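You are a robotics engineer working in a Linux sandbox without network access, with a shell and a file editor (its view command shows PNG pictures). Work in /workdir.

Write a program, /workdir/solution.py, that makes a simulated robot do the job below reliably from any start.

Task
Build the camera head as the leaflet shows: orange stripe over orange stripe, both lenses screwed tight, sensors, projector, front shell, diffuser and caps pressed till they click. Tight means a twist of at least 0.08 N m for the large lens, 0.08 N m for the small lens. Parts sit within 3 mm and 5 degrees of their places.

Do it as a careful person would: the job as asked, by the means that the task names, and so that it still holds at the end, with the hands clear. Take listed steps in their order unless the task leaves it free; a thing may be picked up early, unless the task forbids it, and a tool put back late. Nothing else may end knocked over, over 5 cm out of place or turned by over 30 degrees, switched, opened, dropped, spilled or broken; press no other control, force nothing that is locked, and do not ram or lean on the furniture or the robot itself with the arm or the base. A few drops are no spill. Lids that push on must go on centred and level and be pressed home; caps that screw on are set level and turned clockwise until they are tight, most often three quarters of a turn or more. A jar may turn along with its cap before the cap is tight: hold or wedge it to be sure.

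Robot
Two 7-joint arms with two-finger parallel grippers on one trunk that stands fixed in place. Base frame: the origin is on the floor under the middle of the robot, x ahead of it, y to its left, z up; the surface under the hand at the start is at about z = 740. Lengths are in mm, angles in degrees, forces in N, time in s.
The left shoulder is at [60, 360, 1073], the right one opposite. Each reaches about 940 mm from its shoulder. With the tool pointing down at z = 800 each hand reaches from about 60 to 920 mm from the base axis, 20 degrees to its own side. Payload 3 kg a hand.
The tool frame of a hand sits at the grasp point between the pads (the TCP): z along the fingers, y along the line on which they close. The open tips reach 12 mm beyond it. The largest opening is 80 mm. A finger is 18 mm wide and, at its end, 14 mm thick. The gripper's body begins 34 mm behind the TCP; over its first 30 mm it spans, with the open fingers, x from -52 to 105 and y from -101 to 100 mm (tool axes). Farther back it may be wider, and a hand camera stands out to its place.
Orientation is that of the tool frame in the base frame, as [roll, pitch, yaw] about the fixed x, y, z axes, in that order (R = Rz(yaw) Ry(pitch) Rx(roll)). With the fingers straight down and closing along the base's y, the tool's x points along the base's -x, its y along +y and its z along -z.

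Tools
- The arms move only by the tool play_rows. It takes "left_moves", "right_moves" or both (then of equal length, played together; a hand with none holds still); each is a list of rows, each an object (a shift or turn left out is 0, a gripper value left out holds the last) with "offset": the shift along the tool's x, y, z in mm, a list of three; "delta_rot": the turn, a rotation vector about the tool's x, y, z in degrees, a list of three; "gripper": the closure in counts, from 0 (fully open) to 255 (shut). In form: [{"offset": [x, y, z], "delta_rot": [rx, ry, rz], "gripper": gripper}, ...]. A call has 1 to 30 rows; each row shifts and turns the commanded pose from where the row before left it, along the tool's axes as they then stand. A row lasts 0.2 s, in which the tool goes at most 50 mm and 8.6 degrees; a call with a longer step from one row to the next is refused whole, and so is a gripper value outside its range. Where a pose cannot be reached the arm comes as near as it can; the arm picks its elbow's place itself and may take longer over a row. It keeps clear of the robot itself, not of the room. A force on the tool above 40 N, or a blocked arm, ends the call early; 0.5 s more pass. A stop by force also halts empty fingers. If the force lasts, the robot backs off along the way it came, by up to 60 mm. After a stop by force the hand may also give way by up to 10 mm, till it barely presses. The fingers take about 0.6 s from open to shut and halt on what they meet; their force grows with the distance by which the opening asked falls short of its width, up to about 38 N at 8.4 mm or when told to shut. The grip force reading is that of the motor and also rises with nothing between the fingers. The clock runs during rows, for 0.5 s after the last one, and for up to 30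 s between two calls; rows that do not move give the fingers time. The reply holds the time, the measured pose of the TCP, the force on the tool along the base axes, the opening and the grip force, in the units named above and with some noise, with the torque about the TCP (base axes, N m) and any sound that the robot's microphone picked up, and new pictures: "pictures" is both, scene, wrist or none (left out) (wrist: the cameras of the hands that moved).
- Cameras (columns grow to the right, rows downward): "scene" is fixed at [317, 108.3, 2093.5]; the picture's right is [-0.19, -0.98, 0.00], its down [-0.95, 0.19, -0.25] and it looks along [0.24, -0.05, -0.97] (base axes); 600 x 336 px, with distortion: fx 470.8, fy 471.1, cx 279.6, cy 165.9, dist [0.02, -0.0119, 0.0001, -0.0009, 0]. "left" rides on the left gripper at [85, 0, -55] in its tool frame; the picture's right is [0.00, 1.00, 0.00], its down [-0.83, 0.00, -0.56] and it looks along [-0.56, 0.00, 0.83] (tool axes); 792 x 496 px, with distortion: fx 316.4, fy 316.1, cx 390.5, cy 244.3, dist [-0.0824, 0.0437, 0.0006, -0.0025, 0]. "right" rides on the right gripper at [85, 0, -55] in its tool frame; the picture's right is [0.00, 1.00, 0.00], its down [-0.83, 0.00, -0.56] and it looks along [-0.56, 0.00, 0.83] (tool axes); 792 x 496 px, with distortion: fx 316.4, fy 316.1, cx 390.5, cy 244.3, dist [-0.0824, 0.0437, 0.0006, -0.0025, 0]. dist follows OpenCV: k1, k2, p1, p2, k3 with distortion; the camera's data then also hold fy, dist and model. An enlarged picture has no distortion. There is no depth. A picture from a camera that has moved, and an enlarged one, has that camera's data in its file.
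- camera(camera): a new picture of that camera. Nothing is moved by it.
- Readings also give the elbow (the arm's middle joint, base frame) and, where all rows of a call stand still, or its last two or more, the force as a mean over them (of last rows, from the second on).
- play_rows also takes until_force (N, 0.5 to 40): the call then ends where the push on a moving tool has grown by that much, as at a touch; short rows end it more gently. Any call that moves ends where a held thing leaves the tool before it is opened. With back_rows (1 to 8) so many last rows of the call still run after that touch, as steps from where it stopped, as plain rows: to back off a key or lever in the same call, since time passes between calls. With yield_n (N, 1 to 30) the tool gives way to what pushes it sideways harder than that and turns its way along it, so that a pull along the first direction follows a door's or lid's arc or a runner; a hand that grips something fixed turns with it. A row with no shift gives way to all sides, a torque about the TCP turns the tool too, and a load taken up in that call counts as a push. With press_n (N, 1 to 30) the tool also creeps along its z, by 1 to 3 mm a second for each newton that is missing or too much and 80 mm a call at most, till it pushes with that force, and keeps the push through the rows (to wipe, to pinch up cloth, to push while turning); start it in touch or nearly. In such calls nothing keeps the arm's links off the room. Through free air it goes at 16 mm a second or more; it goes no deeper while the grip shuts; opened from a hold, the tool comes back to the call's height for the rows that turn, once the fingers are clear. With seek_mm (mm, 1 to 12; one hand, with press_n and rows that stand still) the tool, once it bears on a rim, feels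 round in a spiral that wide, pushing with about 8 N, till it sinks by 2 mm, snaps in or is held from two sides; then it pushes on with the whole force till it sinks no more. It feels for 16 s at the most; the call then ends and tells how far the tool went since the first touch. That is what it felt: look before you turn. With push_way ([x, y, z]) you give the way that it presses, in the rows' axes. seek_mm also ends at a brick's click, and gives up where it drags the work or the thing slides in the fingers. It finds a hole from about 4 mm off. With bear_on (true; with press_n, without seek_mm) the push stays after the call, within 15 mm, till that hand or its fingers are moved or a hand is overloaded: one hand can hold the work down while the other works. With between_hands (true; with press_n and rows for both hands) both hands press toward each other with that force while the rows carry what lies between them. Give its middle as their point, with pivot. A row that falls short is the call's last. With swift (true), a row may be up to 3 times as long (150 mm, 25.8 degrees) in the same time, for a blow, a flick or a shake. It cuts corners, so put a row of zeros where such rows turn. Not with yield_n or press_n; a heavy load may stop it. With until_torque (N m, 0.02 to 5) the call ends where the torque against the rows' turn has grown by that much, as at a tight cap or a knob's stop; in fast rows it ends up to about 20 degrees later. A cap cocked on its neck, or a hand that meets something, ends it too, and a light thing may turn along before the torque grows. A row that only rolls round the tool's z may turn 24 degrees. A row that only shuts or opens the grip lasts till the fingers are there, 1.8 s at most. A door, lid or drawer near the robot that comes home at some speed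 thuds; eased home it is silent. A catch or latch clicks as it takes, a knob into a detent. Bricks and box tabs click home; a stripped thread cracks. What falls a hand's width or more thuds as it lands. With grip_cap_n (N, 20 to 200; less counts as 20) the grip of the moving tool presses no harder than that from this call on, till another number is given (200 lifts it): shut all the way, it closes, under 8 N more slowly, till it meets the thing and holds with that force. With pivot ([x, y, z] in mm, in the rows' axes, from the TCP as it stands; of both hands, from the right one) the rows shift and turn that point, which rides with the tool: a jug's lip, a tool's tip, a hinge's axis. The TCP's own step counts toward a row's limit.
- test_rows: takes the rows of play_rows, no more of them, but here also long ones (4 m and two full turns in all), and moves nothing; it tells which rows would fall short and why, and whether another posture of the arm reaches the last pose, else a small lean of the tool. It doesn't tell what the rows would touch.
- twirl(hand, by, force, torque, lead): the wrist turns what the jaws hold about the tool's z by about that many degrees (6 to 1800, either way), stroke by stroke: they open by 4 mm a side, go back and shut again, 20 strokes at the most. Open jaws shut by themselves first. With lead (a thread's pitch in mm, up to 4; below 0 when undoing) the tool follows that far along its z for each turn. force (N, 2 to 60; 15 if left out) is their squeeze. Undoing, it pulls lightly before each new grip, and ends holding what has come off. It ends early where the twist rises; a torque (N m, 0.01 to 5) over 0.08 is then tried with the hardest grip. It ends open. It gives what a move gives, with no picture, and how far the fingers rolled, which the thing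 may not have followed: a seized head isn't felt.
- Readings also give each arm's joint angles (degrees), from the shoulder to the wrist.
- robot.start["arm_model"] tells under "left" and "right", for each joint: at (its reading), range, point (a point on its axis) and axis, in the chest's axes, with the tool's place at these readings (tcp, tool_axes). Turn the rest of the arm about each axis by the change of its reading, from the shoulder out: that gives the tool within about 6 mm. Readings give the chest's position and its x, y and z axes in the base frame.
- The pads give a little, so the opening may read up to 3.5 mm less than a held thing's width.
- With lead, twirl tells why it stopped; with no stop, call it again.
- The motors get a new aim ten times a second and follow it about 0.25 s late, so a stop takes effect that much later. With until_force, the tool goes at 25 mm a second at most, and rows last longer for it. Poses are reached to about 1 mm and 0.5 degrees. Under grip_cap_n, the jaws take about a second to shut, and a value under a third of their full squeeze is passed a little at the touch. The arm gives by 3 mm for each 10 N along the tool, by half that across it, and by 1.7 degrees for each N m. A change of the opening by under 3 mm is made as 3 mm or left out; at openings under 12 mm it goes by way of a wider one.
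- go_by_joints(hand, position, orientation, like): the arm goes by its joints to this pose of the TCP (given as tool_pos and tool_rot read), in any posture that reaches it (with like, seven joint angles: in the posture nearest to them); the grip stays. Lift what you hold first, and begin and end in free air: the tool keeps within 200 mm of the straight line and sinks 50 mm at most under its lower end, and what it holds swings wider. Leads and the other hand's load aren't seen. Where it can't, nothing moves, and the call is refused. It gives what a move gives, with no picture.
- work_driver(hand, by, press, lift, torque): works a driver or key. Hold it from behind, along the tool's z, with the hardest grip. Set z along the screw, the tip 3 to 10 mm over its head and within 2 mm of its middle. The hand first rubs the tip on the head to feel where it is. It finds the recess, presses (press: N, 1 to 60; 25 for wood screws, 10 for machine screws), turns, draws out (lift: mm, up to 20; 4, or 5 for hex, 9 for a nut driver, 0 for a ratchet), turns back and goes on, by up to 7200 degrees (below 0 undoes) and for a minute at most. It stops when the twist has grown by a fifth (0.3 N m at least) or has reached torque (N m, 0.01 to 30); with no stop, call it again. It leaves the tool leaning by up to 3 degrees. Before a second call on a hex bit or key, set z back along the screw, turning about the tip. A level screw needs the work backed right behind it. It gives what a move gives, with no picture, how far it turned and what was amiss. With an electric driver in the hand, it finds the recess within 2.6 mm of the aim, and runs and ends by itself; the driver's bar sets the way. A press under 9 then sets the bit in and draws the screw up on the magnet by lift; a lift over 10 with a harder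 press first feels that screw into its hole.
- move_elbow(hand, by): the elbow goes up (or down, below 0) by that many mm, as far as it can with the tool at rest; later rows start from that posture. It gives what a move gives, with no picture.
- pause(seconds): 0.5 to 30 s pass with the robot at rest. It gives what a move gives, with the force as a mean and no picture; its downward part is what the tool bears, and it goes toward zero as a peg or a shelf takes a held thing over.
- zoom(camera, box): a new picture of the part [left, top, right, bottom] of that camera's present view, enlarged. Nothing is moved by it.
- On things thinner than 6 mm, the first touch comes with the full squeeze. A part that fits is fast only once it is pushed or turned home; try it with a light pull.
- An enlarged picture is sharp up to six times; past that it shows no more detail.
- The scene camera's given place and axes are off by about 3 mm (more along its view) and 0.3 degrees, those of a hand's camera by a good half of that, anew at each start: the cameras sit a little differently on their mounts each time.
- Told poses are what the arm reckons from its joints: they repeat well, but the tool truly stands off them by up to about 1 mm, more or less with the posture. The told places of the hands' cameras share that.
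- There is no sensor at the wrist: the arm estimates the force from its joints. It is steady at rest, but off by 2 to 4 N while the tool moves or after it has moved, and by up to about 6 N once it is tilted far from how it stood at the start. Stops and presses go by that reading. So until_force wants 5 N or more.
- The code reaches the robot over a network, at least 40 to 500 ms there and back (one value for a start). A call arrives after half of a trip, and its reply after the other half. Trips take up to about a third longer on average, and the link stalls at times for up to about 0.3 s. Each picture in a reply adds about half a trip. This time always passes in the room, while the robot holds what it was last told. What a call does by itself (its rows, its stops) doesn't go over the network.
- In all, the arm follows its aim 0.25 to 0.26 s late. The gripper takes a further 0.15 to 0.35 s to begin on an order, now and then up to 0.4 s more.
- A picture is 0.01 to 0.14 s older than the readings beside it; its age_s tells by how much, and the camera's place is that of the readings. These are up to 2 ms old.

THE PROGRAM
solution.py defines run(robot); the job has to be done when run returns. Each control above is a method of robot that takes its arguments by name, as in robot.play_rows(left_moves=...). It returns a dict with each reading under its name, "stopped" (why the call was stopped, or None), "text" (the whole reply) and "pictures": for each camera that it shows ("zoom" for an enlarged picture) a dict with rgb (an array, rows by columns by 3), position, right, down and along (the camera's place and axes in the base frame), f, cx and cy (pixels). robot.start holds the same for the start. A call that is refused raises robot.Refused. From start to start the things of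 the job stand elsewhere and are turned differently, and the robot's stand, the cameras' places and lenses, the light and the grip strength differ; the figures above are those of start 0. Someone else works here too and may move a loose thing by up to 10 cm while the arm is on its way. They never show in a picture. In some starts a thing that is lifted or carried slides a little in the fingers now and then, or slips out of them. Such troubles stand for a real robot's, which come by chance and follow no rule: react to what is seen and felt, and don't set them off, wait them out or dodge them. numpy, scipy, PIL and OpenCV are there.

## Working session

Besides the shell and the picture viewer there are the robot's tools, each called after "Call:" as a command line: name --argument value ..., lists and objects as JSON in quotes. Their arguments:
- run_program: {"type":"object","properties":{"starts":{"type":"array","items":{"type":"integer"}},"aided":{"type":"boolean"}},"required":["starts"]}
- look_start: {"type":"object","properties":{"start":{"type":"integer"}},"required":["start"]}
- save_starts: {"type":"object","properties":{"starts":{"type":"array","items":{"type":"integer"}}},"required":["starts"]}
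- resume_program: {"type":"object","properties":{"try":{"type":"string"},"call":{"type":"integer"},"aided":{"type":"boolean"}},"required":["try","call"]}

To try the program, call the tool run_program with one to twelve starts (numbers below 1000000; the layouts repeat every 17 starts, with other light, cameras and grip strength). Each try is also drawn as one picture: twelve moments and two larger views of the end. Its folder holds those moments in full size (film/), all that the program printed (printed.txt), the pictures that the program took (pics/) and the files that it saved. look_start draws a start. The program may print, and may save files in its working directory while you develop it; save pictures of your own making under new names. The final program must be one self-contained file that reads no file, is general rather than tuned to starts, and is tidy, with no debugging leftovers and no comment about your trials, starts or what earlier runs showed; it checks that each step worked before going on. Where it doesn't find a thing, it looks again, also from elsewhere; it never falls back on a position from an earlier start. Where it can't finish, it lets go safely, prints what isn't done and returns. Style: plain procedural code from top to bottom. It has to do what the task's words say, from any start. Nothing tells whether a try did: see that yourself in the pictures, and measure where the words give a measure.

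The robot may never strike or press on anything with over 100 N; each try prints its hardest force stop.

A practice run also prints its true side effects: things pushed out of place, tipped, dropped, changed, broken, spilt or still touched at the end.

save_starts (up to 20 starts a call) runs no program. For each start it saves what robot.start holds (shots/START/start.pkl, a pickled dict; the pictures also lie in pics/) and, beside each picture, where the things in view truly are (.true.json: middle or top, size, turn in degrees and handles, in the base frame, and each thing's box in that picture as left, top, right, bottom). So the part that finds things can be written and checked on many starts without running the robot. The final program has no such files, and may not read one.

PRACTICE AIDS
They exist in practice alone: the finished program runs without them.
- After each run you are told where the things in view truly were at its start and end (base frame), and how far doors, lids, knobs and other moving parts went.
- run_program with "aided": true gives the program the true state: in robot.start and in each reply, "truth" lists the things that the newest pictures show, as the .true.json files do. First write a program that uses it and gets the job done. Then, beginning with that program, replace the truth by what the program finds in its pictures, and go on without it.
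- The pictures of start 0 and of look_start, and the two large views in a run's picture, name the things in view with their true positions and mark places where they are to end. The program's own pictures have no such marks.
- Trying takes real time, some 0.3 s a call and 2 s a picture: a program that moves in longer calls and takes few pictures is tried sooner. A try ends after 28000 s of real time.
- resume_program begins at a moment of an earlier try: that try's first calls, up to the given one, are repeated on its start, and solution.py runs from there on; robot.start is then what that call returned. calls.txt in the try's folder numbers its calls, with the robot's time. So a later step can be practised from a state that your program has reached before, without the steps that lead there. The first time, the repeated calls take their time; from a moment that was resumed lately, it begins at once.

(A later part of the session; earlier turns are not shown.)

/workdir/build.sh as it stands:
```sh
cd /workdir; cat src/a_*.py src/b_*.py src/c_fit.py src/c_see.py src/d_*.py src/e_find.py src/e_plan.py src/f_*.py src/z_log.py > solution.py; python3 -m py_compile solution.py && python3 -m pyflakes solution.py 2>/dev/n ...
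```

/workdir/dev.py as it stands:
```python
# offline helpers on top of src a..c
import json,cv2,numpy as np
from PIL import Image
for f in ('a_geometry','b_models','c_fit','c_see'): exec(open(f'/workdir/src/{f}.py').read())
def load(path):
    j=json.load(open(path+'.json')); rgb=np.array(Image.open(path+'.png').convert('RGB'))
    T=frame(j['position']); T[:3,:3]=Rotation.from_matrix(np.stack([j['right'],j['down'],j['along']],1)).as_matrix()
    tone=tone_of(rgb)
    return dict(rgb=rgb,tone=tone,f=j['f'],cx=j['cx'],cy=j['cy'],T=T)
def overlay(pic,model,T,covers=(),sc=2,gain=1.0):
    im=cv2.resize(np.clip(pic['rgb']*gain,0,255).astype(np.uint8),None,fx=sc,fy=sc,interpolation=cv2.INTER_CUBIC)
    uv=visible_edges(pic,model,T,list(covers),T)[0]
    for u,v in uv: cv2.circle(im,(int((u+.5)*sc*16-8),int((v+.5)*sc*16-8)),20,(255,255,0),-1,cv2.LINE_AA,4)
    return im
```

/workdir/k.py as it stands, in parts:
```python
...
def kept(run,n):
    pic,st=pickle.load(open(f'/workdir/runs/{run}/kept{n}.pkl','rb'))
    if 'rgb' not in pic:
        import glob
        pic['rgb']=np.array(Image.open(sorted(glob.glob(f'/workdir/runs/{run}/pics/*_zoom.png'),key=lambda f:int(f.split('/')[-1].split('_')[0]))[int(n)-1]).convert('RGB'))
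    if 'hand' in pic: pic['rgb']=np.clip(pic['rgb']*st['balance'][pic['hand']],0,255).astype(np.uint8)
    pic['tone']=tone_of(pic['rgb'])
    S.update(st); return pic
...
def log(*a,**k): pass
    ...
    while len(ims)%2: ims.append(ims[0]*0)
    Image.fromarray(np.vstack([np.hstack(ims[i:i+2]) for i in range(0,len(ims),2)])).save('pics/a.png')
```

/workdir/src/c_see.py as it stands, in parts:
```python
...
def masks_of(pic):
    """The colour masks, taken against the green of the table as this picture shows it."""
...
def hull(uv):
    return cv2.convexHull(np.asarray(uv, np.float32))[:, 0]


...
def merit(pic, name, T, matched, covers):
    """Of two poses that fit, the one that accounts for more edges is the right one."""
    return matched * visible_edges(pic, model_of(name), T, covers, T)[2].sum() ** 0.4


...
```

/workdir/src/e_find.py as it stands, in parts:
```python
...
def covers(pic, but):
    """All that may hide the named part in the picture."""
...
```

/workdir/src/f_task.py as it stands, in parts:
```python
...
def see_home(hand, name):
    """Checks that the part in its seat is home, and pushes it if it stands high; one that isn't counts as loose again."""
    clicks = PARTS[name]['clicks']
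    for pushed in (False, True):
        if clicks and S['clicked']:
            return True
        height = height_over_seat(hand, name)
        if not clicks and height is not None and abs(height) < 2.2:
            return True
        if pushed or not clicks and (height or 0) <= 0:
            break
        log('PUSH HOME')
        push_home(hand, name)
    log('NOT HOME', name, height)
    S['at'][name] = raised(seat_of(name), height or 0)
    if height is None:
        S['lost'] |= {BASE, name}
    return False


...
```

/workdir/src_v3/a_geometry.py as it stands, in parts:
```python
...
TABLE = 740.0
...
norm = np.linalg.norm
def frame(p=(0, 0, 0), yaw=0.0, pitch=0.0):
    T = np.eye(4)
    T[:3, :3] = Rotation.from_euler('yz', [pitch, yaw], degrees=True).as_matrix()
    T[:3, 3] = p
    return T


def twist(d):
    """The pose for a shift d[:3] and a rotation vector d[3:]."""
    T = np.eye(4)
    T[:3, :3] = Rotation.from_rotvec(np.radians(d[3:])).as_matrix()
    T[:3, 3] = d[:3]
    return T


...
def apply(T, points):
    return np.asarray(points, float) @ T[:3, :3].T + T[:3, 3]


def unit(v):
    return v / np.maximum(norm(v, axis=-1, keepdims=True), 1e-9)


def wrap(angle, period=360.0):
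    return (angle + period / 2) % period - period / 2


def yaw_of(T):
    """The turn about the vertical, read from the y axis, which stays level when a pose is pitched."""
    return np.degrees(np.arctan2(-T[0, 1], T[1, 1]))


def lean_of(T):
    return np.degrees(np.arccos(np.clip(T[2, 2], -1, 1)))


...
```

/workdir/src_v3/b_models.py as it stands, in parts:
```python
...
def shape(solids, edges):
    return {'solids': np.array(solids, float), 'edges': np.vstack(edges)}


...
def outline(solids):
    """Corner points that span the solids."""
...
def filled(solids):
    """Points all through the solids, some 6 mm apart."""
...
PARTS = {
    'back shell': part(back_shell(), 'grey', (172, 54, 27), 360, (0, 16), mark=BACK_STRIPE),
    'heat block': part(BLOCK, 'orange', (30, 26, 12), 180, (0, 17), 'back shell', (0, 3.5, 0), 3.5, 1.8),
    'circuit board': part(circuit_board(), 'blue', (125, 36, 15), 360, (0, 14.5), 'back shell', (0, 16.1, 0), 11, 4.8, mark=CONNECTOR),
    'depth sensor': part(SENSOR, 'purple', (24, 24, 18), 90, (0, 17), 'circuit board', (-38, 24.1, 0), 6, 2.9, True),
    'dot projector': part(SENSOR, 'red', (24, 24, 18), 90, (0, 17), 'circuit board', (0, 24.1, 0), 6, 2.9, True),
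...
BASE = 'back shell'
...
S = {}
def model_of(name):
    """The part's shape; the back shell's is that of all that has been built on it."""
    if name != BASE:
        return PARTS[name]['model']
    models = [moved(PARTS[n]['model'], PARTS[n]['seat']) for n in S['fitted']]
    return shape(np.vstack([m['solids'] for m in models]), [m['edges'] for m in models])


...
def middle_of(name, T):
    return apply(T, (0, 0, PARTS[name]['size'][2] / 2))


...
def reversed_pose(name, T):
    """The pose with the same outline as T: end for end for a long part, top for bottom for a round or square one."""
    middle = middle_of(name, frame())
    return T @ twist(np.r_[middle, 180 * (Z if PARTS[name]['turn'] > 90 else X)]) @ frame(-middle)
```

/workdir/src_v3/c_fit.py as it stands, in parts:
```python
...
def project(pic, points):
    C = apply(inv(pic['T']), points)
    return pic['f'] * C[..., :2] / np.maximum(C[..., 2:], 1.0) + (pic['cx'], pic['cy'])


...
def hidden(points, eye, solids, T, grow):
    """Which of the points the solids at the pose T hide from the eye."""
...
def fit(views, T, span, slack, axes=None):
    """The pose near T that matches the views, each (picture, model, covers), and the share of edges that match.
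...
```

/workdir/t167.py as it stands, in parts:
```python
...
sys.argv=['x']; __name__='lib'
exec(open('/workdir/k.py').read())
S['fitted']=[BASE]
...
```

```bash
cd /workdir && cat > lastpics.py <<'EOF'
import sys
runs=sys.argv[1:]
sys.argv=['x']; __name__='lib'
exec(open('/workdir/k.py').read())
import re
ims=[]
for r in runs:
    L=open(f'runs/{r}/log.txt').read().split('\n')
    i=max(k for k,l in enumerate(L) if 'INJECT' in l or 'DROPPED' in l)
    best=None
    for l in L[i:]:
        m=re.search(r'(look|on assembly) .*#(\d+)',l)
        if not m: continue
        pic=kept(r,int(m[2])); c=S['at'][BASE][:3,3]+(0,0,20); d=unit(c-pic['T'][:3,3]); uv=project(pic,c[None])[0]
        h,w=pic['rgb'].shape[:2]
        if hidden(c[None],pic['T'][:3,3],*pic['fingers'],35)[0] or not (80<uv[0]<w-80 and 60<uv[1]<h-60): continue
        if best is None or d[2]<best[0]: best=(d[2],pic,uv,pic['f']/norm(c-pic['T'][:3,3]))
    _,pic,uv,s=best
    k=2.0/s
    M=np.array([[-k,0,250+k*uv[0]],[0,-k,170+k*uv[1]]])
    im=cv2.warpAffine(np.clip(pic['rgb']*1.3,0,255).astype(np.uint8),M,(500,340),flags=cv2.INTER_CUBIC)
    cv2.putText(im,r[9:],(5,18),0,.6,(255,255,0),2); ims.append(im)
while len(ims)%3: ims.append(ims[0]*0)
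Image.fromarray(np.vstack([np.hstack(ims[i:i+3]) for i in range(0,len(ims),3)])).save('pics/a.png')
EOF
python3 lastpics.py 038_start1003 038_start1028 038_start1051 038_start1001 038_start1004 038_start1026 038_start1034 038_start1063 038_start1002
```

```text
Traceback (most recent call last):
  File "/workdir/lastpics.py", line 18, in <module>
    _,pic,uv,s=best
    ^^^^^^^^^^
TypeError: cannot unpack non-iterable NoneType object
```

View /workdir/pics/a.png

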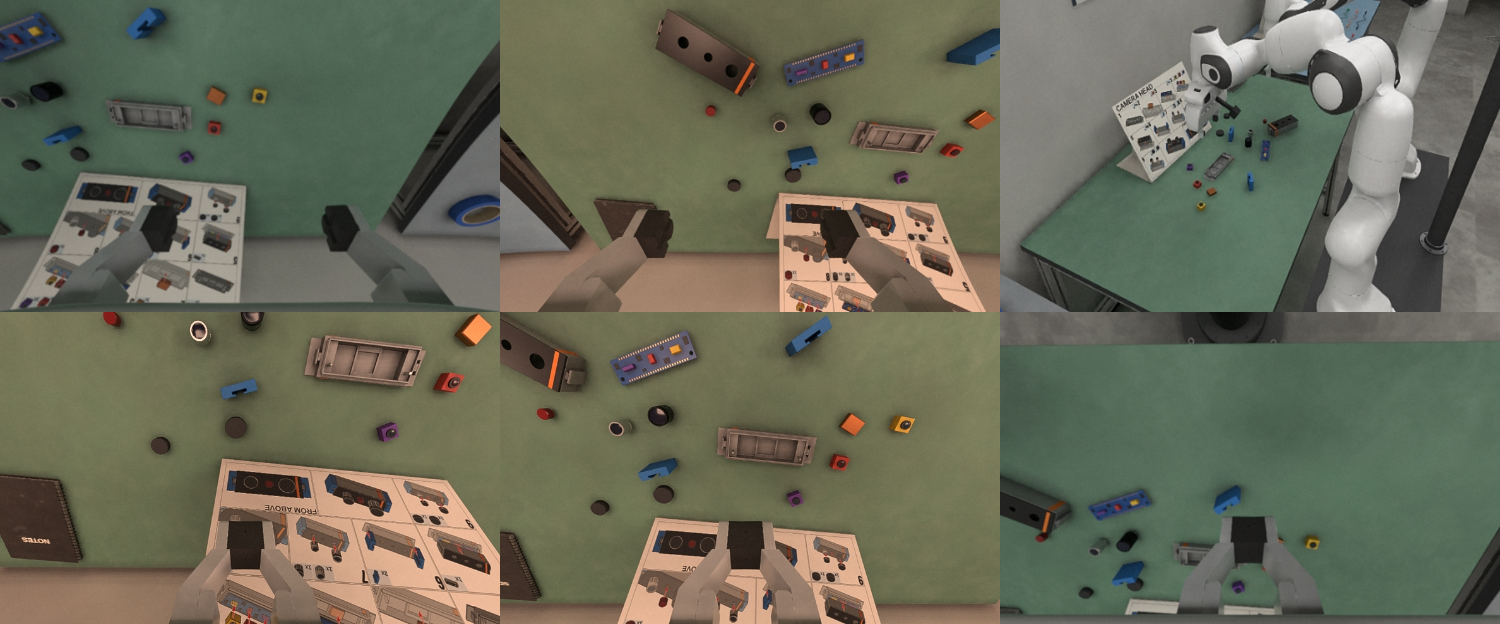

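```bash
cd /workdir && sed -i 's/    _,pic,uv,s=best/    if best is None: print("none",r); continue\n    _,pic,uv,s=best/; s/\*pic\[.fingers.\],35)/*pic["fingers"],8)/' lastpics.py && python3 lastpics.py 038_start1003 038_start1028 038_start1051 038_start1001 038_start1004 038_start1026 038_start1034 038_start1063 038_start1002
```

```text
(no output)
```

View /workdir/pics/a.png

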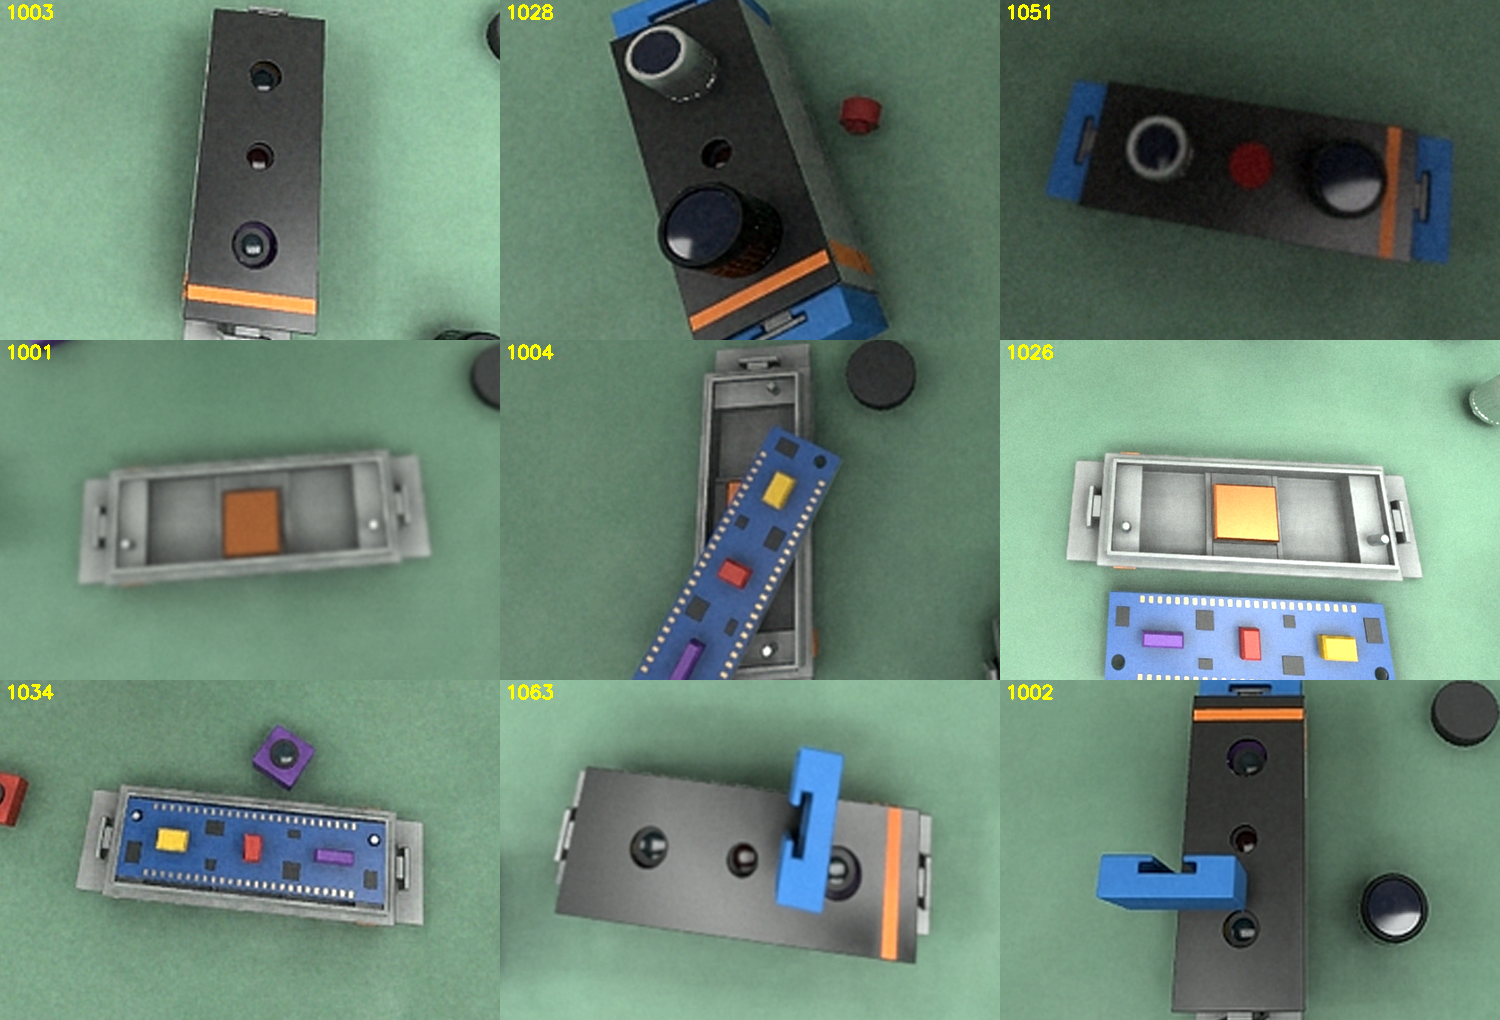

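```bash
cd /workdir && cat x_flip.py; cat x_bump.py | head -30; grep -h -B3 " gripped " runs/03[138]*/log.txt | grep -E "gripped|inspect" | awk '/inspect/{n=$3" "$4} /gripped/{print n, $3}' | sed 's/ [01]\.[0-9]* / /' | sort | awk '{k=$1" "$2; v=$NF; if(!(k in lo)||v<lo[k])lo[k]=v; if(v>hi[k])hi[k]=v; c[k]++} END{for(k in lo)print k,lo[k],hi[k],c[k]}' | sort | head -30
```

```text
def tip(name):
    for _ in range(3):
        T = S['at'][name]
        grips = side_grips(name, T)
        if lying(T):
            middle = middle_of(name, T)
            grips = [inv(T) @ frame(middle, 180) @ frame(-middle) @ T @ G for G in grips]
        cost, hand, G = lifting_plan(name, T, grips, obstacles(name))
        log('tip', name, cost, hand)
        if cost == np.inf:
            return False
        if take(hand, name, G):
            set_down(hand, turn_up=True)
            if name in S['lost']: return False
            T = tool_pose(middle_of(name, S['at'][name]) + 85 * Z, bearing(hand, S['at'][name]))
            set_gap(hand, 50)
            for P in open_views(hand, T, [(55, 0), (0, 0)]):
                travel(hand, P)
                log('PIC', name, S['at'][name], keep=snap(hand, around(solids_of(name), S['at'][name], 25)))
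            return True


def run(robot):
    start(robot)
    find(list(PARTS), least=6)
    global next_plan
    next_plan = lambda name, T, points: lifting_plan(name, T, side_grips(name, end_for_end(name, T)), points) if lying(T) else (0,)
    for name in ('depth sensor', 'diffuser', 'large cap', 'first bumper', 'small lens'):
        S['step'], S['failed'] = name, []
        log('=====', name)
        tip(name) and name != 'first bumper' and tip(name)
    for hand in HANDS:
        park(hand)
    for x, y in VIEWPOINTS[:7]:
        log('wide', keep=look_down(x, y))

def log(*a, **k): pass

def run(robot):
    hand = 'right' if robot.start['right_grip_force'] > 10 else 'left'
    S.update({'robot': robot, 'reply': robot.start, 'held': None, 'clicked': False})
    S['aim'] = {h: measured(h) for h in HANDS}
    S['shoulder'] = {h: np.array([60, 360 * SIDE[h], 1073.]) for h in HANDS}
    top = measured(hand)
    for cap, force in ((200, 8), (200, 14), (20, 8), (20, 14)):
        play(hand, [{'gripper': 255}, {}, {}], grip_cap_n=cap)
        out = []
        for shift in [(x, y) for y in (0, 0.5, -0.5) for x in (0, -0.6, 0.6, -1.2)]:
            T = frame(frame(yaw=yaw_of(top))[:3, :2] @ shift) @ top
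            go(hand, T, step=12)
            e = (inv(frame(yaw=yaw_of(top))) @ (measured(hand) - top))[:2, 3]
            move(hand, raised(T, -16), step=2, until_force=force)
            d = top[2, 3] - measured(hand)[2, 3]
            S['aim'][hand] = at_height(T, measured(hand)[2, 3])
            out.append(f'({e[0]:.1f},{e[1]:.1f}):{d:.1f}')
            move(hand, T, step=8)
        print(cap, force, reading(hand, 'finger_gap'), reading(hand, 'grip_force'), ' '.join(out))
circuit board 35.3 35.6 34
colour sensor 23.0 23.7 58
depth sensor 23.0 23.7 67
diffuser 16.5 16.5 16.5 2
diffuser 16.6 16.6 16.6 4
diffuser 16.7 16.7 16.7 6
diffuser 16.8 16.8 16.8 7
diffuser 16.9 16.9 16.9 1
dot projector 23.0 23.7 60
first bumper 14.4 48.0 30
front shell 53.6 54.1 34
heat block 25.4 29.4 38
large cap 34.6 35.1 20
large lens 28.8 29.5 45
second bumper 14.4 48.0 33
small cap 28.8 29.1 18
small lens 22.4 23.2 36
```

```bash
cd /workdir && cat > src/c_sweep.py <<'EOF'


# ---------------------------------------------------------------- finding a part that may rest anyhow, also on others


def edge_distances(pic):
    """For eight directions of the normal, how many pixels each place is from the nearest such edge."""
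    dx, dy = [cv2.Sobel(pic['tone'], cv2.CV_32F, *order) for order in ((1, 0), (0, 1))]
    edges = cv2.Canny(np.int16(4 * dx), np.int16(4 * dy), 45, 80, L2gradient=True) > 0
    normal = np.degrees(np.arctan2(2 * (dx * dy).sum(2), (dx ** 2 - dy ** 2).sum(2))) / 2
    return np.array([cv2.distanceTransform(np.uint8(~edges | (np.abs(wrap(normal - a, 180)) > 22)), cv2.DIST_L2, 3)
                     for a in np.arange(0, 180, 22.5)])


def pixels(pic, points):
    """The rows and columns of the points, held within the picture."""
    uv = np.clip(np.rint(project(pic, points)), 0, np.array(pic['rgb'].shape[1::-1]) - 1).astype(int)
    return uv[..., 1], uv[..., 0]


def likeness(clue, edges, inside, R, p, blur):
    """How well a picture's edges and colours suit a part at each of many poses, with the rotations R and places p."""
    pic, distances, colour = clue
    eye, Rt = pic['T'][:3, 3], R.transpose(0, 2, 1)
    view = (eye - p)[:, None] @ R - edges[:, :3]
    seen = ((view * edges[:, 6:9]).sum(2) > 0) | ((view * edges[:, 9:12]).sum(2) > 0)
    points = p[:, None] + edges[:, :3] @ Rt
    along = project(pic, points + edges[:, 3:6] @ Rt) - project(pic, points)
    normal = np.rint(np.arctan2(along[..., 0], -along[..., 1]) * 8 / np.pi).astype(int) % 8
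    off = distances[(normal, *pixels(pic, points))] * norm(eye - p, axis=1, keepdims=True) / pic['f']
    on_edges = (seen / (1 + (off / blur) ** 2)).sum(1) / (seen.sum(1) + 0.1 * len(edges))
    return on_edges + 0.6 * colour[pixels(pic, p[:, None] + inside @ Rt)].mean(1)


def random_rests(name, inside, place, reach, known, rng):
    """Many poses (R, p) of the part's middle within reach of the place, each resting on the table or on known things."""
    count, small = 30000, PARTS[name]['size'][0] < 100
    angles = np.c_[90 * rng.integers(4, size=count), small * rng.choice([0, 0, 90, 90, 180], count), rng.uniform(0, 360, count)]
    leans = rng.normal(0, 20 if small else 7, (count, 3)) * rng.integers(2, size=(count, 1))
    R = (Rotation.from_rotvec(leans, degrees=True) * Rotation.from_euler('zyz', angles, degrees=True)).as_matrix()
    heights, corner = np.full((600, 600), TABLE, np.float32), place - 300
    tops = [apply(T, outline([solid])) for solids, T in known for solid in solids]
    for top in sorted(tops, key=lambda points: points[:, 2].max()):
        cv2.fillConvexPoly(heights, np.int32(hull(top[:, :2] - corner)), top[:, 2].max())
    xy, points = place + rng.uniform(-reach, reach, (count, 2)), inside @ R.transpose(0, 2, 1)
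    cells = (xy[:, None] + points[..., :2] - corner).astype(int)
    return R, np.c_[xy, (heights[cells[..., 1], cells[..., 0]] - points[..., 2]).max(1)]


def search_pose(views, name, place, reach, known, hints):
    """The part's best pose near this place in the views, each (picture, covers), and the share of edges that match.

    Random poses and the hints climb toward a better likeness, and the best of them are fitted."""
    rng, model, middle = np.random.default_rng(0), model_of(name), middle_of(name, frame())
    edges = rng.permutation(model['edges'])[:70] - np.r_[middle, np.zeros(10)]
    inside = np.vstack([rng.permutation(points)[:20] for points in (outline(model['solids']), filled(model['solids']))]) - middle
    hue = {'black': 'dark', 'grey': 'thing', 'silver': 'thing'}.get(PARTS[name]['colour'], PARTS[name]['colour'])
    clues = [(pic, edge_distances(pic), masks_of(pic)[hue]) for pic, _ in views]
    R, p = random_rests(name, inside, place, reach, known, rng)
    score = sum(likeness(clue, edges, 0.9 * inside, R, p, 3) for clue in clues)
    radius = norm(inside, axis=1).mean()
    for count, blur in ((1200, 3), (600, 2.2), (300, 1.6), (150, 1.2), (70, 0.9), (30, 0.7)):
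        best = np.argsort(-score)[:count]
        R, p = R[best], p[best]
        for step in (blur, blur / 2):
            jitter = rng.normal(0, step, (count * 12, 6)) * (np.arange(count * 12) % 12 > 0)[:, None]
            R = Rotation.from_rotvec(jitter[:, 3:] / radius).as_matrix() @ R.repeat(12, 0)
            p = p.repeat(12, 0) + jitter[:, :3]
            score = sum(likeness(clue, edges, 0.9 * inside, R, p, blur) for clue in clues)
            best = score.reshape(count, 12).argmax(1) + 12 * np.arange(count)
            R, p, score = R[best], p[best], score[best]
    guesses = [twist(np.r_[p[i], Rotation.from_matrix(R[i]).as_rotvec(degrees=True)]) @ frame(-middle) for i in np.argsort(-score)[:12]]
    fits = [fit([(pic, model, covers) for pic, covers in views], T, np.zeros(6), (3, 3, 3, 8, 8, 8), frame(middle_of(name, T)))
            for guess in guesses + hints for T in (guess, reversed_pose(name, guess))]
    return max(fits, key=lambda f: sum(merit(pic, name, *f, covers) for pic, covers in views))
EOF
sed -i 's#src/c_see.py src/d_#src/c_see.py src/c_sweep.py src/d_#' build.sh; sed -i "s/'c_fit','c_see')/'c_fit','c_see','c_sweep')/" dev.py
cat > sw.py <<'EOF'
import sys,re,time
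args=sys.argv[1:]
sys.argv=['x']; __name__='lib'
exec(open('/workdir/k.py').read())
CASES=[('1003','front shell',(719,29,772)),('1028','diffuser',(627,-13,749)),('1001','heat block',(586,-29,752)),('1004','circuit board',(558,23,767)),('1026','circuit board',(626,-80,747)),('1034','depth sensor',(703,-39,749)),('1063','first bumper',(634,-82,812)),('1002','second bumper',(663,-14,812)),('1051','large cap',(818,48,746)),('167','first bumper',(648,-45,812))]
ims=[]
for r,name,c in CASES:
    if args and r not in args: continue
    r='038_start'+r; c=np.array(c,float)
    L=open(f'runs/{r}/log.txt').read().split('\n')
    i=max(k for k,l in enumerate(L) if 'INJECT' in l or 'DROPPED' in l or 'NOT HOME' in l)
    pics=[]
    for l in L[i:]:
        m=re.search(r'(look|on assembly) .*#(\d+)',l)
        if not m or len(pics)>12: continue
        pic=kept(r,int(m[2])); d=unit(c-pic['T'][:3,3]); uv=project(pic,c[None])[0]; h,w=pic['rgb'].shape[:2]
        if hidden(c[None],pic['T'][:3,3],*pic['fingers'],15)[0] or not (40<uv[0]<w-40 and 30<uv[1]<h-30): continue
        if all(norm(pic['T'][:3,3]-q['T'][:3,3])>40 for _,q in pics): pics.append((d[2],pic))
    pics=[p for _,p in sorted(pics,key=lambda t:t[0])[:3]]
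    S['lost']={name}; S['held']=None
    views=[(p,covers(p,name)) for p in pics]
    t=time.time()
    T,m=search_pose(views,name,c[:2]+(30,-25),95,views[0][1][1:],[])
    print(r,name,len(pics),round(m,2),(middle_of(name,T)-c).round(1),round(yaw_of(T)),round(lean_of(T)),round(time.time()-t,1),'s')
    pic=pics[0]; uv=project(pic,c[None])[0]; k=2.2/(pic['f']/norm(c-pic['T'][:3,3]))
    im=overlay(pic,model_of(name),T,views[0][1],sc=2,gain=1.3); E=(edge_distances(pic).min(0)==0)
    M=np.array([[-k/2,0,150+k*uv[0]],[0,-k/2,150+k*uv[1]]])
    ims.append(np.vstack([cv2.warpAffine(a,M,(300,300)) for a in (im,cv2.resize(np.dstack([E*np.uint8(255)]*3),None,fx=2,fy=2))]))
while len(ims)%5: ims.append(ims[0]*0)
Image.fromarray(np.vstack([np.hstack(ims[i:i+5]) for i in range(0,len(ims),5)])).save('pics/a.png')
EOF
python3 sw.py
```

```text
038_start1003 front shell 3 0.97 [ 0.1  0.6 -0.5] -7 2 9.1 s
038_start1028 diffuser 1 1.0 [ 0.7 -1.8  3.7] -95 31 3.0 s
038_start1001 heat block 3 0.78 [-1.1  0.6  4.6] 4 11 8.0 s
038_start1004 circuit board 3 0.85 [-0.9 -0.5  0.8] -25 3 8.2 s
038_start1026 circuit board 3 0.85 [-0.7  0.2  1. ] -92 1 8.9 s
038_start1034 depth sensor 1 1.0 [ 3.4 -1.2 -9.1] -35 12 2.9 s
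038_start1063 first bumper 3 0.97 [-0.4 -0.4  0.2] -101 1 7.3 s
038_start1002 second bumper 3 0.97 [0.2 0.1 0.2] 179 1 7.8 s
038_start1051 large cap 3 0.77 [ 1.3 -1.1 -1.3] -107 175 7.8 s
038_start167 first bumper 3 0.99 [-1.9  0.6  0.3] -98 0 8.0 s
```

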